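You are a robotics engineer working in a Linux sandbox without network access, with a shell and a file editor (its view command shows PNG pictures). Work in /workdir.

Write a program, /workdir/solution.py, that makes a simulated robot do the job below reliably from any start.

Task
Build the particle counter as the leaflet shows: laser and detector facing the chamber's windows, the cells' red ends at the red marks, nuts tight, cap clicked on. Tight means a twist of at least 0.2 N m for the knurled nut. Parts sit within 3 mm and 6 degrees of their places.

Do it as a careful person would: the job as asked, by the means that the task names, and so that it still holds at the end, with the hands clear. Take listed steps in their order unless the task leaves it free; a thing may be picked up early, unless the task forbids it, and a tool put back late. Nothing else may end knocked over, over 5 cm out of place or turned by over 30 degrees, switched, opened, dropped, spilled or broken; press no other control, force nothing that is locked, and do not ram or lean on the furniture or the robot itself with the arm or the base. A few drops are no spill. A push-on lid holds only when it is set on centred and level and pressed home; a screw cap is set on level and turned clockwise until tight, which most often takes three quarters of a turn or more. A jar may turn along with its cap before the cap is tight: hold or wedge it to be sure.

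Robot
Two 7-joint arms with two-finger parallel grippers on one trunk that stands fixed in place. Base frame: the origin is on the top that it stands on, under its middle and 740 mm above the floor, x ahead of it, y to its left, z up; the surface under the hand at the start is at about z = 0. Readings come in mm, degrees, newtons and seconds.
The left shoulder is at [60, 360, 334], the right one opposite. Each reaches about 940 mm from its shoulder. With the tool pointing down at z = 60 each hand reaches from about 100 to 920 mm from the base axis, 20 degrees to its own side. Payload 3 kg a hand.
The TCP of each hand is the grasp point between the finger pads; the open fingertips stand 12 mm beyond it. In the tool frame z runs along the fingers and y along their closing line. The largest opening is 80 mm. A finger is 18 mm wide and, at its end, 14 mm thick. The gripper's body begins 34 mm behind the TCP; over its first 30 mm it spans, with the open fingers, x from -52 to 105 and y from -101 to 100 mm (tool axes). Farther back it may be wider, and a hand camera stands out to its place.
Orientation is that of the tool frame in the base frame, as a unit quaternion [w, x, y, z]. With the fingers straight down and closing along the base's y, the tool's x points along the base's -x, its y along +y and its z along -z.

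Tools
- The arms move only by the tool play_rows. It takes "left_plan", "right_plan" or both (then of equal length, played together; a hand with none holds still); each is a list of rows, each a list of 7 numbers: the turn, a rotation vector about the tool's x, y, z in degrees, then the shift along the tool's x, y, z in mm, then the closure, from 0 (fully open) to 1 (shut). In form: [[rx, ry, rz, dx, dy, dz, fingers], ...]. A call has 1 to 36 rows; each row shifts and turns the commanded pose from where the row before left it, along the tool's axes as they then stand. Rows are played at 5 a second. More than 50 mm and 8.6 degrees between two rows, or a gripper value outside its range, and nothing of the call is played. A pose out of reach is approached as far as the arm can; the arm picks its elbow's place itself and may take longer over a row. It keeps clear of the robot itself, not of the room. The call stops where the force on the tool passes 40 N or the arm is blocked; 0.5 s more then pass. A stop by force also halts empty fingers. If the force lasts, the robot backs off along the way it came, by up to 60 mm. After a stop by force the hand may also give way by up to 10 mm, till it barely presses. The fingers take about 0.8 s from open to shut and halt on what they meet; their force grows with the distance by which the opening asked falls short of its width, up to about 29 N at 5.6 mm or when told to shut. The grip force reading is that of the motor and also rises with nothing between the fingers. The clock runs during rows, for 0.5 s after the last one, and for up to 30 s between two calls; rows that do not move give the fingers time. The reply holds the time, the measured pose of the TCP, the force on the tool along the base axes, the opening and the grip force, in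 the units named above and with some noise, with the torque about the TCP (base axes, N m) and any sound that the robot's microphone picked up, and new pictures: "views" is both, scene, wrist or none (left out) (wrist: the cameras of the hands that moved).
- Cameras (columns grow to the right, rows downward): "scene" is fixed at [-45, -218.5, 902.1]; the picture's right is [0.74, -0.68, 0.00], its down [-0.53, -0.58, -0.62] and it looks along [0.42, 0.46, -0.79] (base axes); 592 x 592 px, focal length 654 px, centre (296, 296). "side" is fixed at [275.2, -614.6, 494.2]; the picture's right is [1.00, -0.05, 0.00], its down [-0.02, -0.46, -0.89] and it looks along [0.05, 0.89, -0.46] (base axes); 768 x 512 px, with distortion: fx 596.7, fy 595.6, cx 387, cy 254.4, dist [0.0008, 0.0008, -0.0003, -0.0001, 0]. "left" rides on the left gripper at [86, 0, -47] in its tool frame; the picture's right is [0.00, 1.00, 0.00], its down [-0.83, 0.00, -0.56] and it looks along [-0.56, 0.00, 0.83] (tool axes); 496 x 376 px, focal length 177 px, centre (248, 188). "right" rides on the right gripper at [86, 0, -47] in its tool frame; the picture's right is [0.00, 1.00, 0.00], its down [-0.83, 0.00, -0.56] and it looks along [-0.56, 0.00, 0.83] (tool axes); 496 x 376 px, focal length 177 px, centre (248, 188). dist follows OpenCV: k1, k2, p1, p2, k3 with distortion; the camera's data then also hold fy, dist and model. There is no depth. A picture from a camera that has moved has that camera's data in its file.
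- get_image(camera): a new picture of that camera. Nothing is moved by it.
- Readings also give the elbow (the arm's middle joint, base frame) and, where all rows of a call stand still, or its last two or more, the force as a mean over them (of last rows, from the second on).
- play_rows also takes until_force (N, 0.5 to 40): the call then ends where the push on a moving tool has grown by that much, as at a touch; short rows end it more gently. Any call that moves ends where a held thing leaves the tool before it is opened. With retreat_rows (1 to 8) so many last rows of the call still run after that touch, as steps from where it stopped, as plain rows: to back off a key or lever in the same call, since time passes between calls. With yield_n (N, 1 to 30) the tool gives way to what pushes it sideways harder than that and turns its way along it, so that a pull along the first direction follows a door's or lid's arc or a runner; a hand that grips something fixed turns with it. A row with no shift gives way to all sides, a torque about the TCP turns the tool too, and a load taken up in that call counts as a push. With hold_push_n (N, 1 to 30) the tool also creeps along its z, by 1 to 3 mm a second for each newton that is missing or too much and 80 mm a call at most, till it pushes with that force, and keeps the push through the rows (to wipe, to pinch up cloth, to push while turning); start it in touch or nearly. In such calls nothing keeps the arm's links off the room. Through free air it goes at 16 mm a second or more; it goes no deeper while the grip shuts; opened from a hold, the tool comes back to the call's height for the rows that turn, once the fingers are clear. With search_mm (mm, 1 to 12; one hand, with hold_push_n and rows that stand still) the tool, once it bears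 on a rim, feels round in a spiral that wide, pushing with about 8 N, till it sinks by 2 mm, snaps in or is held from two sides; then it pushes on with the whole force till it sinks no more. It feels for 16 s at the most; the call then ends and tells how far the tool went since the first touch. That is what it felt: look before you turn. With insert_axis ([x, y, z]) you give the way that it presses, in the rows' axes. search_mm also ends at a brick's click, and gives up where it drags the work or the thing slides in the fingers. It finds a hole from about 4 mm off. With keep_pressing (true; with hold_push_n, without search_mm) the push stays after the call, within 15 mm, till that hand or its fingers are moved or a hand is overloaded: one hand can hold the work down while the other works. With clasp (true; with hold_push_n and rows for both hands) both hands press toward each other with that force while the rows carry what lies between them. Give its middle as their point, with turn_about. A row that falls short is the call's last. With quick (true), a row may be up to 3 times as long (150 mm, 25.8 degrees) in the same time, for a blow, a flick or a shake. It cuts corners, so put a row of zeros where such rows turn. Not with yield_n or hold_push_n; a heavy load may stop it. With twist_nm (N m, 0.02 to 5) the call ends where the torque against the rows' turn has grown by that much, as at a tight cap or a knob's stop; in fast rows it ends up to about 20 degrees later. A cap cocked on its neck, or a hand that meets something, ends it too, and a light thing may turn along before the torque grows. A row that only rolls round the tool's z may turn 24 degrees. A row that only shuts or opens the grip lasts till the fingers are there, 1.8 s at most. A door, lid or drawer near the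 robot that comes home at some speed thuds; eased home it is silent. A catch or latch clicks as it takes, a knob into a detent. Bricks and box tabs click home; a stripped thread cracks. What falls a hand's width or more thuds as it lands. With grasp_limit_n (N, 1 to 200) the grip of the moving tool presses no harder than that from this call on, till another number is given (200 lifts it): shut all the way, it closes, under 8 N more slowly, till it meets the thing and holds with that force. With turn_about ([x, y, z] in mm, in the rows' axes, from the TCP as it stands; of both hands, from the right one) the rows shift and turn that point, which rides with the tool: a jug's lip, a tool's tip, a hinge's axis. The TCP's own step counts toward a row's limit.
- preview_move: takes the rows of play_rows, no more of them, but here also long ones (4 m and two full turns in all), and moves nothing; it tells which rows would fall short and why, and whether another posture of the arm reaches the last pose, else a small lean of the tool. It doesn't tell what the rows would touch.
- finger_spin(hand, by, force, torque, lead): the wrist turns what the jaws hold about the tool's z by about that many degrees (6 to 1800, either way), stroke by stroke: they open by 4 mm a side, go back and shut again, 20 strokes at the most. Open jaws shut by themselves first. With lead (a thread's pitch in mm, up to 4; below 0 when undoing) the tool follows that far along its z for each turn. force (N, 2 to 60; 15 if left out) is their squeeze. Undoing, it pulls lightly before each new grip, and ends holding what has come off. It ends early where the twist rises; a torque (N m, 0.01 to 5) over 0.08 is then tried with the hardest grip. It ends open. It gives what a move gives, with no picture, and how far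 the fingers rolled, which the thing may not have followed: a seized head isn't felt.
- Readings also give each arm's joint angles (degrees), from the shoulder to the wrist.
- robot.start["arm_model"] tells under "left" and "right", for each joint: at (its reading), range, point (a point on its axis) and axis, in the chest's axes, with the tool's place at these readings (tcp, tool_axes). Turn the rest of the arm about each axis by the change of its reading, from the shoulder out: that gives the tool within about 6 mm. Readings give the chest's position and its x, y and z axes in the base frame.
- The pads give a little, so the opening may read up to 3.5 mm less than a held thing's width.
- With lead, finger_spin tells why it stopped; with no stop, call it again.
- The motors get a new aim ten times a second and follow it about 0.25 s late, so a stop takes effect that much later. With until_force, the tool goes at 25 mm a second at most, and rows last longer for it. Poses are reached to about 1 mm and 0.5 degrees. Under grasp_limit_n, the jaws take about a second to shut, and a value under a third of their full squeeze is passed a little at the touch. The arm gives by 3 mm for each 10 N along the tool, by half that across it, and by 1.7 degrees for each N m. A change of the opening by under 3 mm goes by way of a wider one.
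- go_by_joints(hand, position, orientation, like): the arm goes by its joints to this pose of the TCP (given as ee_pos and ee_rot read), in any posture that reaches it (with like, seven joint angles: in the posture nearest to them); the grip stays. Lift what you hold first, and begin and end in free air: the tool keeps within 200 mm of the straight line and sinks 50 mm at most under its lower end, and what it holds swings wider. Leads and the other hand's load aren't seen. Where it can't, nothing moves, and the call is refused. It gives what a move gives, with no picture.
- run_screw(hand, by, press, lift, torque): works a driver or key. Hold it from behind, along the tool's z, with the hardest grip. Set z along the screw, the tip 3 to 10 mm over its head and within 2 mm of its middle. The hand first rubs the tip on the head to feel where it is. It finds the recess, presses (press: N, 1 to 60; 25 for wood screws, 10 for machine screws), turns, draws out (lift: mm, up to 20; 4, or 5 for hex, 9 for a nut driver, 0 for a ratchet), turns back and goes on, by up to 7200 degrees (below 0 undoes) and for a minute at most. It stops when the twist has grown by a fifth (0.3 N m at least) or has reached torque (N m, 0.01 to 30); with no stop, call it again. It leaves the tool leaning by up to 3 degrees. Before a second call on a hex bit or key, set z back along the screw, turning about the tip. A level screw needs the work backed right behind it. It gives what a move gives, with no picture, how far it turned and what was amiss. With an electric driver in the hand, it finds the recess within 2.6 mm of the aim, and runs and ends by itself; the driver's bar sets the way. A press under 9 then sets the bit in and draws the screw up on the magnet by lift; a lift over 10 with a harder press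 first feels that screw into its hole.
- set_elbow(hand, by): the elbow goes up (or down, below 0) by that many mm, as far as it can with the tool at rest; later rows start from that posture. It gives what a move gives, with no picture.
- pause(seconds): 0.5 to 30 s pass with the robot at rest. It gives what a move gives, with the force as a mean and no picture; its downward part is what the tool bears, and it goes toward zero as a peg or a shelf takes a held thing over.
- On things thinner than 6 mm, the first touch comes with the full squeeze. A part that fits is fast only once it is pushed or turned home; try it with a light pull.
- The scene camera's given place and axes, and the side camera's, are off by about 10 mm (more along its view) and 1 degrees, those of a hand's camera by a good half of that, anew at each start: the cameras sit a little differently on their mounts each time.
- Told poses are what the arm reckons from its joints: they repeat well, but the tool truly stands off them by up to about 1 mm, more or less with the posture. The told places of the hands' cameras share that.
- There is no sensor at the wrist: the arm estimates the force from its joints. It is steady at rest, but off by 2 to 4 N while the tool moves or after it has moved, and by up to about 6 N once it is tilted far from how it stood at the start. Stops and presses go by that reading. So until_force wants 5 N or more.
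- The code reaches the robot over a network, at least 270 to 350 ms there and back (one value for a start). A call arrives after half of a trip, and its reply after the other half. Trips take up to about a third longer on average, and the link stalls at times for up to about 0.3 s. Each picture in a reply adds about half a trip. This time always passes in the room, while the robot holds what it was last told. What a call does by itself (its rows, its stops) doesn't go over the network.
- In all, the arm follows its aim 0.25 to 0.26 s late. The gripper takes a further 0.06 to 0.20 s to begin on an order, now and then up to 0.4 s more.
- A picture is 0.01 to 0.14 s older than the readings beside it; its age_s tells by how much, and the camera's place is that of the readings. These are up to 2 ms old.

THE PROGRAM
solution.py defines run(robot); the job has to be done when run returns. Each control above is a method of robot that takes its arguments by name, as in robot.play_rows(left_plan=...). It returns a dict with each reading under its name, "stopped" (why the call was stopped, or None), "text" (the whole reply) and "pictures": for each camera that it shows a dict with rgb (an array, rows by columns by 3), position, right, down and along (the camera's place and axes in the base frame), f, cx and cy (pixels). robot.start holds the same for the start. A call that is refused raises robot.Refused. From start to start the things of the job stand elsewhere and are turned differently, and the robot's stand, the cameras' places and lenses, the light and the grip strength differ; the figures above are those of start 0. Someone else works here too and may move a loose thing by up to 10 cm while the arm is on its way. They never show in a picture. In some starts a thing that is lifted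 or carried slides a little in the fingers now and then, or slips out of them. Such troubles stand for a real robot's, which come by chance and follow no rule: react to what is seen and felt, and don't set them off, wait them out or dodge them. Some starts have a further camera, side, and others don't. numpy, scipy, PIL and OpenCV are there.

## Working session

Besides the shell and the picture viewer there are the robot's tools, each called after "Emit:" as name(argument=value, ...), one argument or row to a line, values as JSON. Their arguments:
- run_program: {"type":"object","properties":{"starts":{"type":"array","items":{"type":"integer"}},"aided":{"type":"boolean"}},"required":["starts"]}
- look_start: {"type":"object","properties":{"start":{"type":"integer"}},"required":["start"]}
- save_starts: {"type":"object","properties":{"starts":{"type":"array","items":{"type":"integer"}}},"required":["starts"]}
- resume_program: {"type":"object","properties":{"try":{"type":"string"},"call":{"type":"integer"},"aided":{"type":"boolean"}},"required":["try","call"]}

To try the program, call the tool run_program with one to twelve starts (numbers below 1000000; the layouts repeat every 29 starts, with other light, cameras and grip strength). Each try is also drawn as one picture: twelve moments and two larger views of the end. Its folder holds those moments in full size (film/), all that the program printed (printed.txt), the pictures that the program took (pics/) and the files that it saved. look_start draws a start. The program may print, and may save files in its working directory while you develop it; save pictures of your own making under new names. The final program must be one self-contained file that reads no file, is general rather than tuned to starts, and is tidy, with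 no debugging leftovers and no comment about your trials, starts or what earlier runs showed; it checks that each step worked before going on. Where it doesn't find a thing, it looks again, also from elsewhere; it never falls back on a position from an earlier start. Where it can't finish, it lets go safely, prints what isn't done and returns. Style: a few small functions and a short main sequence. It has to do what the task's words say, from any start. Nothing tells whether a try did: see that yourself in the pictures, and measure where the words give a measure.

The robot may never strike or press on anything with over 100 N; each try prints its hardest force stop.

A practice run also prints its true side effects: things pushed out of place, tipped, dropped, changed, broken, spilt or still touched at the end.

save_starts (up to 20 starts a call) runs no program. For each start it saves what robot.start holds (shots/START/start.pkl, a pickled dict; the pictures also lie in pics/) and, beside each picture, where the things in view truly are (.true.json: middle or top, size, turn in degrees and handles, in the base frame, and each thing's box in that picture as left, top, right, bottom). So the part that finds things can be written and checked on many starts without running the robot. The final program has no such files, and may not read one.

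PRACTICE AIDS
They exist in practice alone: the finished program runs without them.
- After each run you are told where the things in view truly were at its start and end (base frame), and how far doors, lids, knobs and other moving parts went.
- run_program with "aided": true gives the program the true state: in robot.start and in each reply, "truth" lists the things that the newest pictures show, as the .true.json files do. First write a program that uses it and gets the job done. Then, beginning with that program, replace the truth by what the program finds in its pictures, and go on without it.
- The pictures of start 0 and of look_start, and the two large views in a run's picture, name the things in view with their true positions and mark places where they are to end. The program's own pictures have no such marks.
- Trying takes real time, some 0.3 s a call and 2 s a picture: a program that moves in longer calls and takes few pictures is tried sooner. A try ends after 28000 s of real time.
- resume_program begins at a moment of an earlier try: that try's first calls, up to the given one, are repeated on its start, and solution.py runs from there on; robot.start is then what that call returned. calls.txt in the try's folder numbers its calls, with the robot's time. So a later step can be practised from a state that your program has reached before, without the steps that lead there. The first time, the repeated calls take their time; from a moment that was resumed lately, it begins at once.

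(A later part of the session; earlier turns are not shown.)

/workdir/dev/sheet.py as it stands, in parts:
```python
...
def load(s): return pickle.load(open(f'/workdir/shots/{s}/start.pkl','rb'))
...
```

View /workdir/v/scene_a.png

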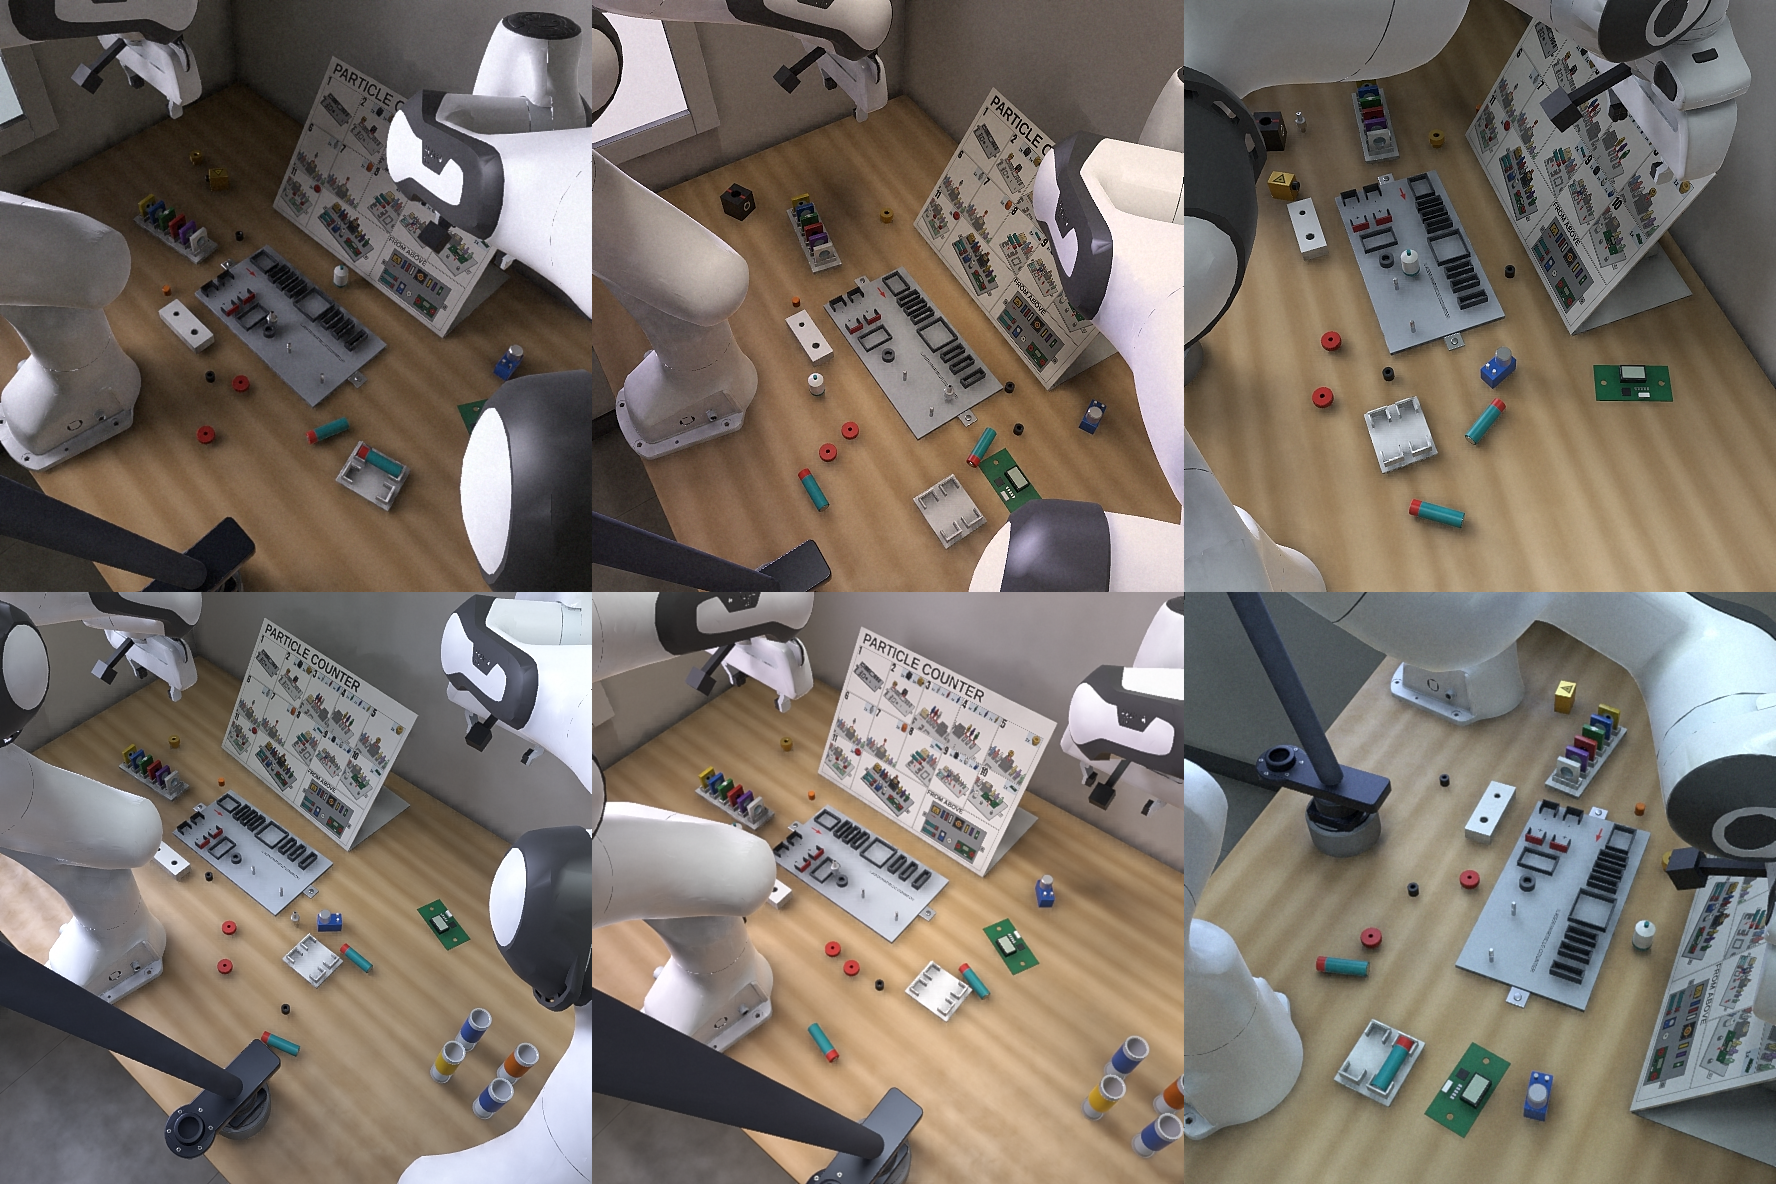

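View /workdir/v/scene0.png

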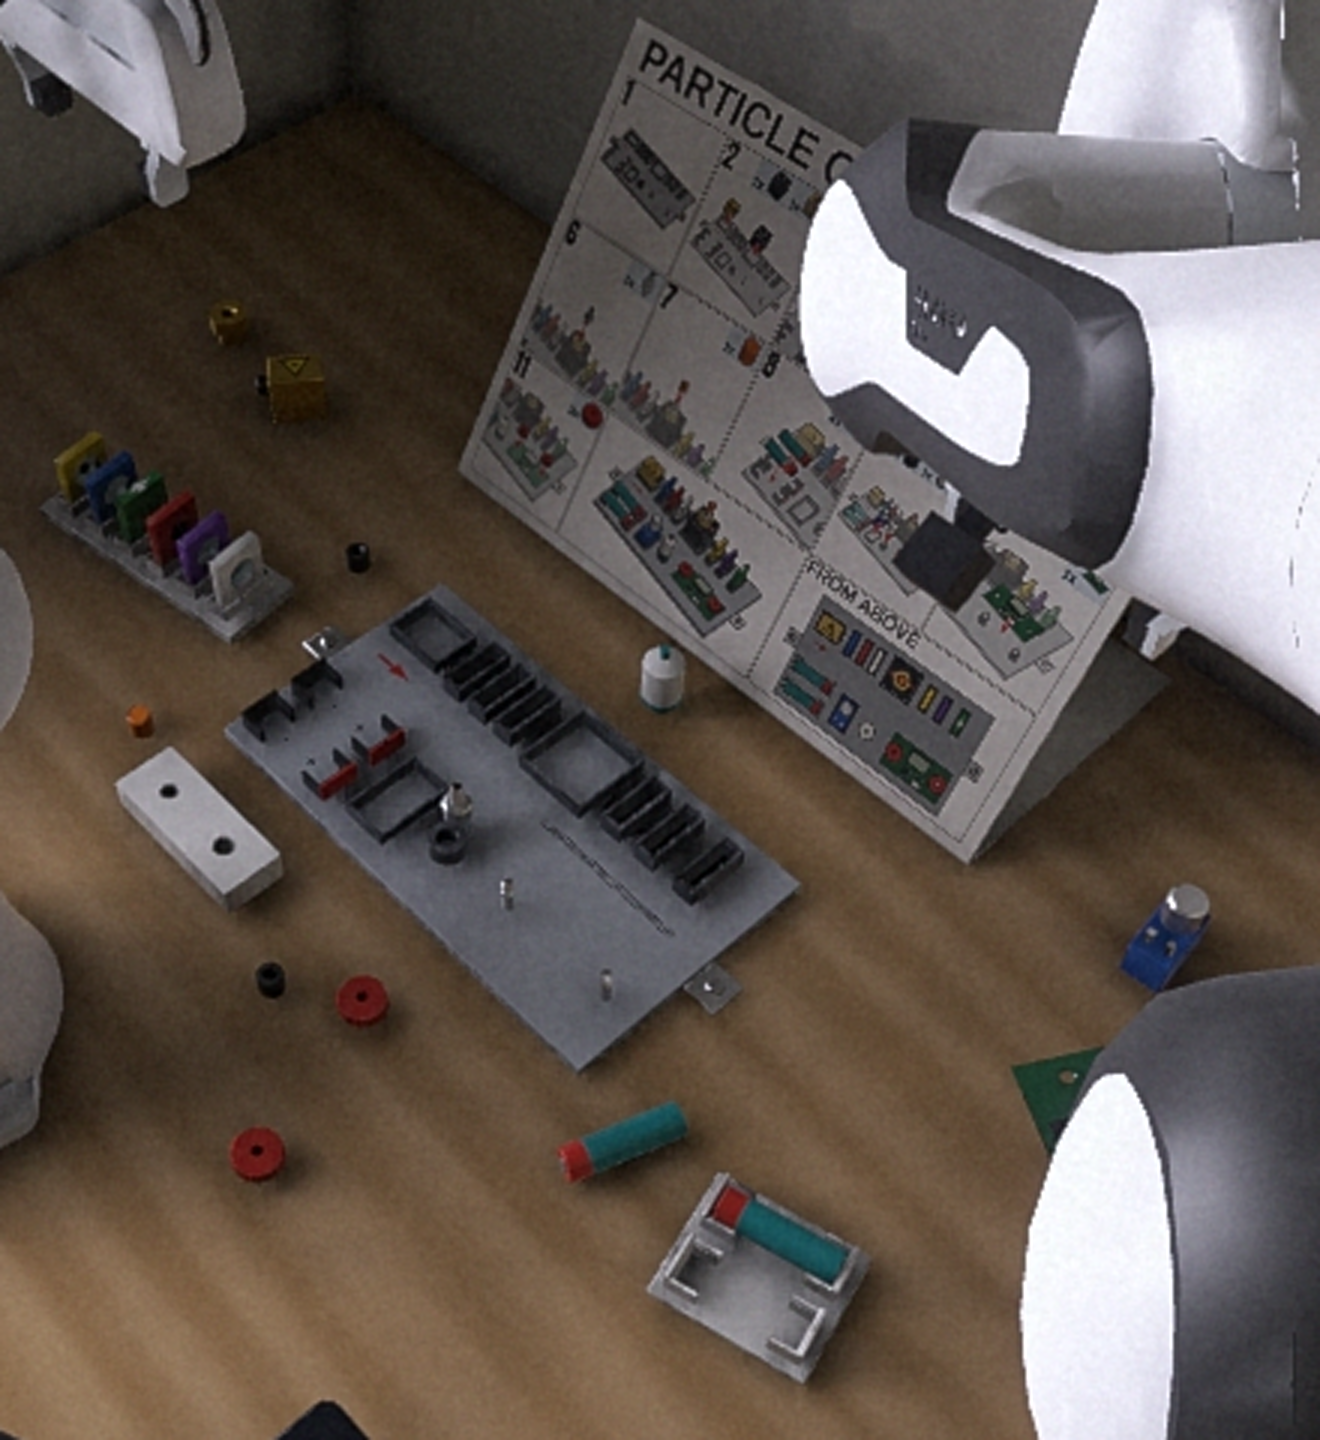

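```bash
cd /workdir; cat > dev/tr.py <<'E'
import json,glob,collections,pickle
import numpy as np
allv=collections.defaultdict(list)
for s in range(32):
    seen={}
    for f in glob.glob(f'shots/{s}/pics/*.true.json'):
        for t in json.load(open(f))['things']:
            key=(t['name'],tuple(t.get('centre',t.get('top',[0]))))
            seen[key]=t
    for (n,c),t in seen.items(): allv[n].append((s,c,t.get('yaw'),t.get('tilt'),t.get('size')))
    d=pickle.load(open(f'shots/{s}/start.pkl','rb'))
    print(s,len(seen),list(d['pictures']),d['left_ee_pos'],d['right_ee_pos'],d['chest position'],d['pictures']['scene']['position'],d['pictures']['left']['f'],d['pictures']['left']['rgb'].shape,d['pictures']['scene']['f'], d['arm_model']['left']['point'][0])
for n,v in allv.items():
    print(n,v[0][4])
    print('   ',' '.join(f"{s}:({c[0]:.0f},{c[1]:.0f},{c[2]:.0f}|{y:.0f}{'|T'+str(t) if t else ''})" for s,c,y,t,_ in v))
E
python3 dev/tr.py
```

```text
0 16 ['scene', 'right', 'left', 'side'] [342.5, 500.8, 337.0] [484.0, 26.0, 307.4] [-0.1, 0.1, 334.1] [ -45.  -218.5  902.1] 176.6 (376, 496, 3) 653.7 [60.0, 360.0, 0.0]
1 16 ['scene', 'right', 'left', 'side'] [426.9, 532.0, 310.2] [519.8, 21.8, 329.0] [0.1, 0.0, 334.0] [  20.3 -228.   944.9] 176.6 (376, 496, 3) 658.1 [60.0, 360.0, 0.0]
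2 16 ['scene', 'right', 'left', 'side'] [498.1, 267.6, 342.5] [570.1, -150.2, 347.2] [0.0, -0.1, 333.8] [ 246.  -583.   858.9] 176.6 (376, 496, 3) 718.7 [60.0, 360.0, 0.0]
3 16 ['scene', 'right', 'left', 'side'] [370.5, 560.6, 299.7] [590.5, 8.6, 349.1] [-0.1, -0.0, 334.0] [-104.3 -213.4  938.1] 176.6 (376, 496, 3) 585.7 [60.0, 360.0, 0.0]
4 16 ['scene', 'right', 'left', 'side'] [343.3, 499.1, 346.5] [564.0, 4.9, 276.3] [0.1, 0.0, 334.0] [-139.7 -134.7  926.7] 176.6 (376, 496, 3) 621.0 [60.0, 360.0, 0.0]
5 16 ['scene', 'right', 'left', 'side'] [635.2, 266.6, 328.1] [562.8, -169.2, 263.4] [-0.0, 0.1, 334.0] [ 478.5 -591.5  813. ] 176.6 (376, 496, 3) 756.1 [60.0, 360.0, 0.0]
6 16 ['scene', 'right', 'left', 'side'] [552.3, 319.0, 297.2] [577.1, -157.8, 259.7] [-0.0, 0.0, 334.1] [-95.4  -3.3 875.4] 176.6 (376, 496, 3) 250.8 [60.0, 360.0, 0.0]
7 16 ['scene', 'right', 'left', 'side'] [437.6, 509.1, 350.8] [544.3, 59.7, 257.8] [0.1, -0.1, 334.1] [ 430.4 -549.8  771.8] 176.6 (376, 496, 3) 654.6 [60.0, 360.0, 0.0]
8 16 ['scene', 'right', 'left', 'side'] [486.0, 464.0, 293.5] [623.7, -95.1, 253.5] [0.0, -0.1, 333.9] [ 561.1 -691.9  634.2] 176.6 (376, 496, 3) 664.9 [60.0, 360.0, 0.0]
9 16 ['scene', 'right', 'left', 'side'] [523.3, 360.1, 336.4] [588.6, -170.6, 307.4] [-0.1, 0.0, 334.0] [ 491.6 -657.8  652.5] 176.6 (376, 496, 3) 673.2 [60.0, 360.0, 0.0]
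10 16 ['scene', 'right', 'left', 'side'] [502.6, 304.1, 297.3] [570.9, -178.0, 350.3] [0.1, 0.1, 333.9] [ 455.7 -611.   734.4] 176.6 (376, 496, 3) 605.8 [60.0, 360.0, 0.0]
11 16 ['scene', 'right', 'left', 'side'] [470.0, 499.6, 340.3] [542.5, 101.8, 339.1] [-0.1, 0.0, 333.8] [-183.3 -452.5  702.8] 176.6 (376, 496, 3) 718.2 [60.0, 360.0, 0.0]
12 16 ['scene', 'right', 'left', 'side'] [530.1, 346.8, 261.0] [589.9, -203.8, 352.2] [0.0, -0.1, 334.0] [-91.2   7.8 879. ] 176.6 (376, 496, 3) 247.0 [60.0, 360.0, 0.0]
13 16 ['scene', 'right', 'left', 'side'] [580.8, 281.1, 264.1] [546.1, -183.3, 322.7] [-0.2, 0.1, 334.2] [ 191.2 -808.8  662.1] 176.6 (376, 496, 3) 715.2 [60.0, 360.0, 0.0]
14 16 ['scene', 'right', 'left', 'side'] [543.3, 299.3, 292.5] [557.1, -194.7, 295.5] [-0.2, 0.0, 334.1] [ 256.  -715.4  845.2] 176.6 (376, 496, 3) 730.8 [60.0, 360.0, 0.0]
15 16 ['scene', 'right', 'left', 'side'] [501.2, 412.0, 320.8] [531.7, -45.1, 328.7] [-0.1, -0.0, 333.9] [ 292.9 -558.1  847.8] 176.6 (376, 496, 3) 678.7 [60.0, 360.0, 0.0]
16 16 ['scene', 'right', 'left', 'side'] [514.0, 231.5, 249.7] [581.3, -252.3, 273.2] [0.2, -0.1, 334.1] [ 367.8 -686.8  774.8] 176.6 (376, 496, 3) 668.5 [60.0, 360.0, 0.0]
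17 16 ['scene', 'right', 'left', 'side'] [578.9, 270.2, 341.7] [499.2, -192.8, 293.4] [-0.0, 0.1, 334.0] [ 126.6 -703.3  727.4] 176.6 (376, 496, 3) 620.9 [60.0, 360.0, 0.0]
18 16 ['scene', 'right', 'left', 'side'] [512.0, 414.0, 272.9] [616.5, -32.6, 302.9] [0.0, 0.1, 334.0] [ 257.  -736.4  657.3] 176.6 (376, 496, 3) 680.9 [60.0, 360.0, 0.0]
19 16 ['scene', 'right', 'left', 'side'] [462.8, 246.5, 343.7] [574.8, -194.4, 291.4] [-0.3, -0.1, 334.0] [ 307.  -642.2  798.9] 176.6 (376, 496, 3) 743.9 [60.0, 360.0, 0.0]
20 16 ['scene', 'right', 'left', 'side'] [608.8, 169.2, 310.8] [505.1, -390.9, 342.8] [0.1, 0.1, 333.9] [ 353.3 -667.9  849.1] 176.6 (376, 496, 3) 537.5 [60.0, 360.0, 0.0]
21 16 ['scene', 'right', 'left', 'side'] [376.0, 556.6, 283.7] [601.1, 70.6, 328.5] [-0.0, -0.0, 334.0] [-186.8 -398.2  647.7] 176.6 (376, 496, 3) 493.4 [60.0, 360.0, 0.0]
22 16 ['scene', 'right', 'left', 'side'] [467.7, 296.5, 346.4] [552.7, -88.0, 280.6] [-0.1, -0.2, 334.0] [  204.9 -1046.1   877. ] 176.6 (376, 496, 3) 806.6 [60.0, 360.0, 0.0]
23 16 ['scene', 'right', 'left', 'side'] [514.0, 436.8, 311.8] [552.2, -91.0, 273.8] [-0.1, -0.1, 334.1] [ 224.7 -683.3  823.5] 176.6 (376, 496, 3) 704.4 [60.0, 360.0, 0.0]
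24 16 ['scene', 'right', 'left', 'side'] [497.4, 252.1, 299.8] [608.6, -140.1, 321.0] [0.1, -0.2, 333.9] [ 324.9 -605.4  873.8] 176.6 (376, 496, 3) 736.4 [60.0, 360.0, 0.0]
25 16 ['scene', 'right', 'left', 'side'] [516.3, 250.4, 281.2] [590.2, -319.1, 331.3] [-0.1, -0.1, 334.1] [ 168.4 -725.3  704.9] 176.6 (376, 496, 3) 553.7 [60.0, 360.0, 0.0]
26 16 ['scene', 'right', 'left', 'side'] [595.4, 361.7, 283.7] [610.8, -147.7, 353.2] [-0.2, 0.1, 333.9] [-94.9   7.  876.1] 176.6 (376, 496, 3) 234.2 [60.0, 360.0, 0.0]
27 16 ['scene', 'right', 'left', 'side'] [533.7, 407.8, 259.4] [547.9, -14.1, 339.5] [0.0, 0.2, 333.8] [ 456.6 -493.2  855.3] 176.6 (376, 496, 3) 725.8 [60.0, 360.0, 0.0]
28 16 ['scene', 'right', 'left', 'side'] [634.4, 161.5, 292.1] [481.6, -223.3, 273.8] [0.2, -0.0, 334.1] [ 169.9 -708.1  732.4] 176.6 (376, 496, 3) 564.4 [60.0, 360.0, 0.0]
29 16 ['scene', 'right', 'left', 'side'] [375.1, 532.3, 335.8] [549.0, 110.3, 341.6] [-0.0, -0.1, 333.9] [ 563.4 -478.8  687.6] 176.6 (376, 496, 3) 578.8 [60.0, 360.0, 0.0]
30 16 ['scene', 'right', 'left', 'side'] [439.4, 491.5, 356.9] [484.1, 37.7, 254.5] [0.0, 0.1, 334.2] [ 303.  -471.8  712.2] 176.6 (376, 496, 3) 697.1 [60.0, 360.0, 0.0]
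31 16 ['scene', 'right', 'left', 'side'] [550.9, 412.9, 314.6] [655.6, -165.6, 337.6] [0.0, 0.1, 334.0] [ 533.6 -720.   668.2] 176.6 (376, 496, 3) 640.3 [60.0, 360.0, 0.0]
focusing lens [8.0, 34.0, 42.0]
    0:(341,579,31|-82) 1:(357,592,31|-100) 2:(398,377,31|-97) 3:(362,697,31|-85) 4:(339,689,31|-88) 5:(280,305,31|-99) 6:(398,315,31|-89) 7:(355,481,31|-90) 8:(345,428,31|-79) 9:(338,403,31|-91) 10:(301,305,31|-107) 11:(352,615,31|-89) 12:(305,330,31|-90) 13:(333,319,31|-87) 14:(307,255,31|-76) 15:(345,397,31|-89) 16:(338,266,31|-108) 17:(307,302,31|-95) 18:(269,375,31|-116) 19:(326,358,31|-115) 20:(352,280,31|-89) 21:(421,668,31|-86) 22:(319,347,31|-102) 23:(402,414,31|-93) 24:(379,263,31|-95) 25:(312,297,31|-74) 26:(299,347,31|-94) 27:(291,402,31|-54) 28:(371,289,31|-93) 29:(341,579,31|-82) 30:(357,592,31|-100) 31:(398,377,31|-97)
aperture plate [8.0, 34.0, 42.0]
    0:(349,526,31|-82) 1:(348,539,31|-100) 2:(391,324,31|-97) 3:(366,643,31|-85) 4:(341,635,31|-88) 5:(272,252,31|-99) 6:(399,261,31|-89) 7:(355,427,31|-90) 8:(356,375,31|-79) 9:(336,349,31|-91) 10:(286,253,31|-107) 11:(353,561,31|-89) 12:(305,276,31|-90) 13:(336,265,31|-87) 14:(320,202,31|-76) 15:(346,343,31|-89) 16:(321,215,31|-108) 17:(303,248,31|-95) 18:(245,327,31|-116) 19:(304,309,31|-115) 20:(353,226,31|-89) 21:(425,614,31|-86) 22:(307,295,31|-102) 23:(399,360,31|-93) 24:(375,209,31|-95) 25:(327,245,31|-74) 26:(296,293,31|-94) 27:(324,359,31|-54) 28:(369,235,31|-93) 29:(349,526,31|-82) 30:(348,539,31|-100) 31:(391,324,31|-97)
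shaping lens [8.0, 34.0, 42.0]
    0:(356,472,31|-82) 1:(338,486,31|-100) 2:(384,270,31|-97) 3:(370,589,31|-85) 4:(342,581,31|-88) 5:(264,198,31|-99) 6:(400,207,31|-89) 7:(355,373,31|-90) 8:(366,322,31|-79) 9:(335,295,31|-91) 10:(270,201,31|-107) 11:(353,507,31|-89) 12:(305,222,31|-90) 13:(338,211,31|-87) 14:(334,150,31|-76) 15:(347,289,31|-89) 16:(304,163,31|-108) 17:(298,195,31|-95) 18:(222,278,31|-116) 19:(281,259,31|-115) 20:(353,172,31|-89) 21:(429,561,31|-86) 22:(296,242,31|-102) 23:(396,306,31|-93) 24:(370,156,31|-95) 25:(342,193,31|-74) 26:(293,239,31|-94) 27:(356,315,31|-54) 28:(366,181,31|-93) 29:(356,472,31|-82) 30:(338,486,31|-100) 31:(384,270,31|-97)
beam stop [8.0, 34.0, 42.0]
    0:(338,606,31|-82) 1:(362,619,31|-100) 2:(401,404,31|-97) 3:(359,724,31|-85) 4:(339,716,31|-88) 5:(284,332,31|-99) 6:(398,342,31|-89) 7:(355,508,31|-90) 8:(340,454,31|-79) 9:(338,430,31|-91) 10:(309,330,31|-107) 11:(351,642,31|-89) 12:(305,357,31|-90) 13:(332,346,31|-87) 14:(300,281,31|-76) 15:(345,424,31|-89) 16:(347,292,31|-108) 17:(309,329,31|-95) 18:(280,400,31|-116) 19:(337,382,31|-115) 20:(352,307,31|-89) 21:(419,695,31|-86) 22:(325,374,31|-102) 23:(403,441,31|-93) 24:(381,290,31|-95) 25:(305,323,31|-74) 26:(301,374,31|-94) 27:(275,424,31|-54) 28:(373,316,31|-93) 29:(337,606,31|-82) 30:(362,619,31|-100) 31:(401,404,31|-97)
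collecting lens [8.0, 34.0, 42.0]
    0:(353,499,31|-82) 1:(343,512,31|-100) 2:(387,297,31|-97) 3:(368,616,31|-85) 4:(342,608,31|-88) 5:(268,225,31|-99) 6:(400,234,31|-89) 7:(355,400,31|-90) 8:(361,348,31|-79) 9:(336,322,31|-91) 10:(278,227,31|-107) 11:(353,534,31|-89) 12:(305,249,31|-90) 13:(337,238,31|-87) 14:(327,176,31|-76) 15:(346,316,31|-89) 16:(313,189,31|-108) 17:(301,222,31|-95) 18:(233,302,31|-116) 19:(292,284,31|-115) 20:(353,199,31|-89) 21:(427,587,31|-86) 22:(302,268,31|-102) 23:(397,333,31|-93) 24:(373,182,31|-95) 25:(334,219,31|-74) 26:(294,266,31|-94) 27:(340,337,31|-54) 28:(367,208,31|-93) 29:(352,499,31|-82) 30:(343,512,31|-100) 31:(387,297,31|-97)
detector plate [8.0, 34.0, 42.0]
    0:(345,552,31|-82) 1:(352,565,31|-100) 2:(394,351,31|-97) 3:(364,670,31|-85) 4:(340,662,31|-88) 5:(276,278,31|-99) 6:(399,288,31|-89) 7:(355,454,31|-90) 8:(350,401,31|-79) 9:(337,376,31|-91) 10:(293,279,31|-107) 11:(352,588,31|-89) 12:(305,303,31|-90) 13:(334,292,31|-87) 14:(314,229,31|-76) 15:(346,370,31|-89) 16:(330,240,31|-108) 17:(305,275,31|-95) 18:(257,351,31|-116) 19:(315,333,31|-115) 20:(352,253,31|-89) 21:(423,641,31|-86) 22:(313,321,31|-102) 23:(400,387,31|-93) 24:(377,236,31|-95) 25:(320,271,31|-74) 26:(298,320,31|-94) 27:(307,381,31|-54) 28:(370,262,31|-93) 29:(345,553,31|-82) 30:(352,565,31|-100) 31:(394,351,31|-97)
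laser module [44.0, 26.0, 36.0]
    0:(488,589,18|145) 1:(147,553,18|123) 2:(221,240,18|-33) 3:(242,545,18|123) 4:(215,558,18|171) 5:(201,376,18|93) 6:(435,147,18|-172) 7:(388,622,18|-43) 8:(551,289,18|-16) 9:(121,163,18|77) 10:(416,368,18|19) 11:(425,463,18|-166) 12:(429,122,18|169) 13:(120,-32,18|-61) 14:(199,187,18|54) 15:(160,-87,18|-93) 16:(191,264,18|-96) 17:(215,-36,18|-159) 18:(314,473,18|76) 19:(284,494,18|63) 20:(104,97,18|-89) 21:(574,627,18|10) 22:(444,456,18|-180) 23:(473,275,18|167) 24:(407,427,18|-112) 25:(329,430,18|-61) 26:(221,-8,18|-121) 27:(194,288,18|156) 28:(107,-51,18|-146) 29:(488,589,18|145) 30:(147,553,18|123) 31:(221,240,18|-33)
scattering chamber [44.0, 44.0, 46.0]
    0:(125,551,23|26) 1:(263,698,23|-64) 2:(221,366,23|-19) 3:(226,670,23|12) 4:(172,638,23|-149) 5:(436,321,23|-98) 6:(259,263,23|-163) 7:(565,495,23|51) 8:(197,283,23|51) 9:(228,331,23|-116) 10:(205,403,23|104) 11:(98,493,23|-24) 12:(459,298,23|-93) 13:(449,452,23|86) 14:(55,176,23|-82) 15:(137,164,23|113) 16:(471,172,23|2) 17:(210,323,23|29) 18:(196,473,23|157) 19:(135,134,23|81) 20:(159,198,23|-76) 21:(282,728,23|-126) 22:(223,305,23|-99) 23:(300,411,23|-98) 24:(183,183,23|-29) 25:(124,217,23|-154) 26:(127,208,23|100) 27:(198,371,23|161) 28:(288,315,23|19) 29:(125,551,23|26) 30:(263,698,23|-64) 31:(221,366,23|-19)
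sheath sleeve [26.0, 26.0, 23.0]
    0:(501,674,12|-43) 1:(495,518,12|-45) 2:(477,259,12|-52) 3:(467,704,12|81) 4:(525,682,12|-139) 5:(445,101,12|-107) 6:(185,279,12|-123) 7:(281,351,12|-148) 8:(490,244,12|-54) 9:(474,95,12|-27) 10:(114,40,12|-24) 11:(234,590,12|174) 12:(403,255,12|15) 13:(136,36,12|156) 14:(574,212,12|-40) 15:(238,244,12|-108) 16:(124,200,12|-9) 17:(524,197,12|-93) 18:(500,349,12|-36) 19:(235,58,12|57) 20:(493,-178,12|137) 21:(137,592,12|-105) 22:(458,223,12|-6) 23:(486,124,12|6) 24:(530,207,12|1) 25:(418,157,12|-9) 26:(426,459,12|-117) 27:(482,180,12|39) 28:(272,141,12|131) 29:(500,674,12|-43) 30:(495,518,12|-45) 31:(477,259,12|-52)
sample jet [16.0, 16.0, 40.0]
    0:(341,254,28|-42) 1:(367,132,28|-106) 2:(276,372,20|120) 3:(301,162,20|-88) 4:(334,369,28|5) 5:(462,259,20|110) 6:(277,-222,20|143) 7:(338,24,28|-127) 8:(431,233,20|-43) 9:(255,269,20|-166) 10:(397,119,28|-99) 11:(224,247,20|149) 12:(349,45,29|-11) 13:(490,-22,8|91|T90) 14:(204,312,20|-77) 15:(390,27,28|20) 16:(402,-77,28|-128) 17:(449,-110,28|-4) 18:(412,413,20|42) 19:(493,117,20|9) 20:(288,251,20|-1) 21:(473,298,20|119) 22:(322,17,28|-70) 23:(162,254,20|21) 24:(451,190,20|-17) 25:(185,-121,20|-42) 26:(217,-138,20|-121) 27:(360,93,28|-139) 28:(251,-55,20|-65) 29:(341,254,28|-42) 30:(367,132,28|-106) 31:(276,372,20|120)
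exhaust capsule [25.0, 25.0, 55.0]
    0:(488,243,28|124) 1:(197,256,28|-104) 2:(355,14,36|-179) 3:(95,545,28|131) 4:(278,568,28|-156) 5:(442,-36,28|-47) 6:(376,-13,36|-77) 7:(220,436,28|47) 8:(241,399,12|105|T91) 9:(199,-57,28|-146) 10:(143,214,28|55) 11:(428,563,28|84) 12:(158,203,28|-91) 13:(246,-22,28|-38) 14:(145,-4,28|-142) 15:(463,355,28|33) 16:(454,84,36|-36) 17:(413,-148,37|71) 18:(148,83,28|41) 19:(453,-57,36|-17) 20:(325,-151,36|-128) 21:(381,263,36|41) 22:(443,174,36|3) 23:(249,270,28|-83) 24:(243,175,28|-102) 25:(427,-260,28|134) 26:(160,50,28|106) 27:(340,-42,36|49) 28:(436,-76,35|147|T20) 29:(488,243,28|124) 30:(197,256,28|-104) 31:(355,14,36|-179)
air pump [24.0, 44.0, 44.0]
    0:(567,-57,22|-84) 1:(537,-17,22|116) 2:(413,-177,22|-67) 3:(341,112,22|44) 4:(536,49,22|-50) 5:(391,-272,22|-171) 6:(367,-424,22|116) 7:(135,-69,22|-117) 8:(65,-60,22|3) 9:(551,-196,22|37) 10:(391,-208,22|-172) 11:(545,-30,22|-165) 12:(120,-238,22|-92) 13:(531,-168,22|105) 14:(204,-45,22|-152) 15:(412,-222,22|2) 16:(505,-333,22|89) 17:(539,-322,22|64) 18:(310,-312,22|-89) 19:(236,-163,22|-94) 20:(435,-273,22|-18) 21:(480,411,22|41) 22:(290,-337,22|-15) 23:(468,-179,22|44) 24:(487,-116,22|64) 25:(177,-49,22|98) 26:(354,-315,22|-32) 27:(483,36,22|39) 28:(296,-444,22|92) 29:(567,-57,22|-84) 30:(537,-17,22|116) 31:(413,-177,22|-67)
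battery cell [65.0, 18.0, 18.0]
    0:(275,56,9|161) 0:(294,-32,16|105) 1:(113,116,9|90) 1:(361,36,9|-156|T147) 2:(275,-328,9|144) 2:(372,-239,9|32) 3:(113,20,9|109) 3:(320,30,9|89) 4:(81,169,9|-105) 4:(314,49,9|71) 5:(109,-205,9|-166) 5:(228,-300,16|86) 6:(188,-269,9|82) 6:(277,-273,9|-167|T80) 7:(159,-172,9|-96) 7:(255,-229,9|-125) 8:(116,-225,9|-145) 8:(282,-318,9|-136) 9:(146,-242,9|109) 9:(252,-129,9|-131) 10:(295,-175,14|100|T166) 10:(101,-200,16|74) 11:(121,7,9|-65) 11:(347,19,16|115) 12:(329,-278,9|-146) 12:(310,-203,9|-82) 13:(329,-213,9|49) 13:(226,-285,16|109) 14:(56,-127,9|-81) 14:(319,-268,9|-83|T57) 15:(339,-319,9|-116) 15:(283,-215,16|90) 16:(220,-180,9|-93) 16:(278,-213,9|147) 17:(363,-318,9|12) 17:(342,-396,9|58) 18:(158,-205,9|-70) 18:(294,-137,9|-159) 19:(180,-231,9|-179) 19:(302,-274,16|76) 20:(340,-359,9|73|T45) 20:(344,-463,9|-29) 21:(65,148,9|7) 21:(332,41,16|111) 22:(168,-230,9|-64) 22:(342,-210,16|91) 23:(106,-119,9|139) 23:(292,-174,16|85) 24:(325,-326,13|18|T8) 24:(401,-406,9|70) 25:(315,-300,16|-94) 25:(283,-404,9|-31) 26:(416,-219,9|168) 26:(254,-362,9|-61) 27:(146,-227,9|-134) 27:(382,-276,9|137) 28:(343,-379,9|126) 28:(312,-242,9|-40) 29:(275,57,9|161) 29:(294,-32,16|105) 30:(113,116,9|90) 30:(361,36,9|-156|T147) 31:(275,-328,9|144) 31:(372,-239,9|32)
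spacer sleeve [15.0, 15.0, 14.0]
    0:(204,249,7|-121) 0:(430,451,7|162) 1:(428,30,7|14) 1:(463,95,7|55) 2:(490,-31,7|-139) 2:(276,-129,7|-57) 3:(163,56,7|150) 3:(262,359,7|-141) 4:(158,433,7|-63) 4:(212,165,7|-22) 5:(138,-64,7|167) 5:(92,139,7|-135) 6:(157,-117,7|14) 6:(459,-319,7|-147) 7:(140,192,7|147) 7:(172,329,7|-75) 8:(128,232,7|155) 8:(379,263,7|-66) 9:(150,50,7|-29) 9:(109,55,7|-40) 10:(218,-184,7|-17) 10:(289,-359,7|100) 11:(474,423,7|73) 11:(304,429,7|-144) 12:(204,-56,7|69) 12:(375,-211,7|117) 13:(258,178,7|-94) 13:(143,125,7|56) 14:(413,160,7|48) 14:(353,-258,7|-1) 15:(344,-151,7|108) 15:(447,242,7|-68) 16:(473,-129,7|141) 16:(70,57,7|72) 17:(375,195,7|154) 17:(270,143,7|117) 18:(442,323,7|-42) 18:(214,45,7|-58) 19:(329,-178,7|122) 19:(403,-165,7|40) 20:(168,26,7|8) 20:(250,264,7|-61) 21:(497,134,7|96) 21:(483,192,7|176) 22:(176,370,7|-113) 22:(255,-5,7|-172) 23:(380,-154,7|-139) 23:(354,232,7|-171) 24:(485,-199,7|-87) 24:(357,-393,7|160) 25:(482,-243,7|87) 25:(189,-273,7|9) 26:(273,-180,7|-141) 26:(374,204,7|-86) 27:(268,57,7|-57) 27:(207,73,7|-26) 28:(208,-132,7|39) 28:(401,-239,7|176) 29:(204,249,7|-121) 29:(430,451,7|162) 30:(428,30,7|14) 30:(463,95,7|55) 31:(490,-31,7|-139) 31:(276,-129,7|-57)
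```

```bash
cd /workdir; cat > dev/sheet.py <<'E'
import pickle,cv2,numpy as np,sys
def load(s): return pickle.load(open(f'/workdir/shots/{s}/start.pkl','rb'))
def ortho(p,x0=-100,x1=900,y0=-600,y1=900,sc=0.5,z=0):
    ys=np.arange(y1,y0,-1/sc); xs=np.arange(x1,x0,-1/sc)
    Y,X=np.meshgrid(ys,xs)
    P=np.stack([X,Y,np.full_like(X,z)],-1)-p['position']
    d=P@p['along']; d=np.where(d>1,d,np.nan)
    u=p['cx']+p['f']*(P@p['right'])/d; v=p['cy']+p['f']*(P@p['down'])/d
    return cv2.remap(p['rgb'],np.nan_to_num(u,nan=-9).astype('f4'),np.nan_to_num(v,nan=-9).astype('f4'),cv2.INTER_LINEAR)
if __name__=='__main__':
  for name,rng in (('a',range(6,18)),('b',range(18,30))):
    ims=[cv2.resize(load(s)['pictures']['scene']['rgb'],(500,500),interpolation=cv2.INTER_AREA) for s in rng]
    for s,i in zip(rng,ims): cv2.putText(i,str(s),(5,25),0,1,(255,255,0),2)
    im=np.vstack([np.hstack(ims[k:k+4]) for k in (0,4,8)])
    cv2.imwrite(f'/workdir/v/scene_{name}.png',im[...,::-1])
E
python3 dev/sheet.py
```

```text
(no output)
```

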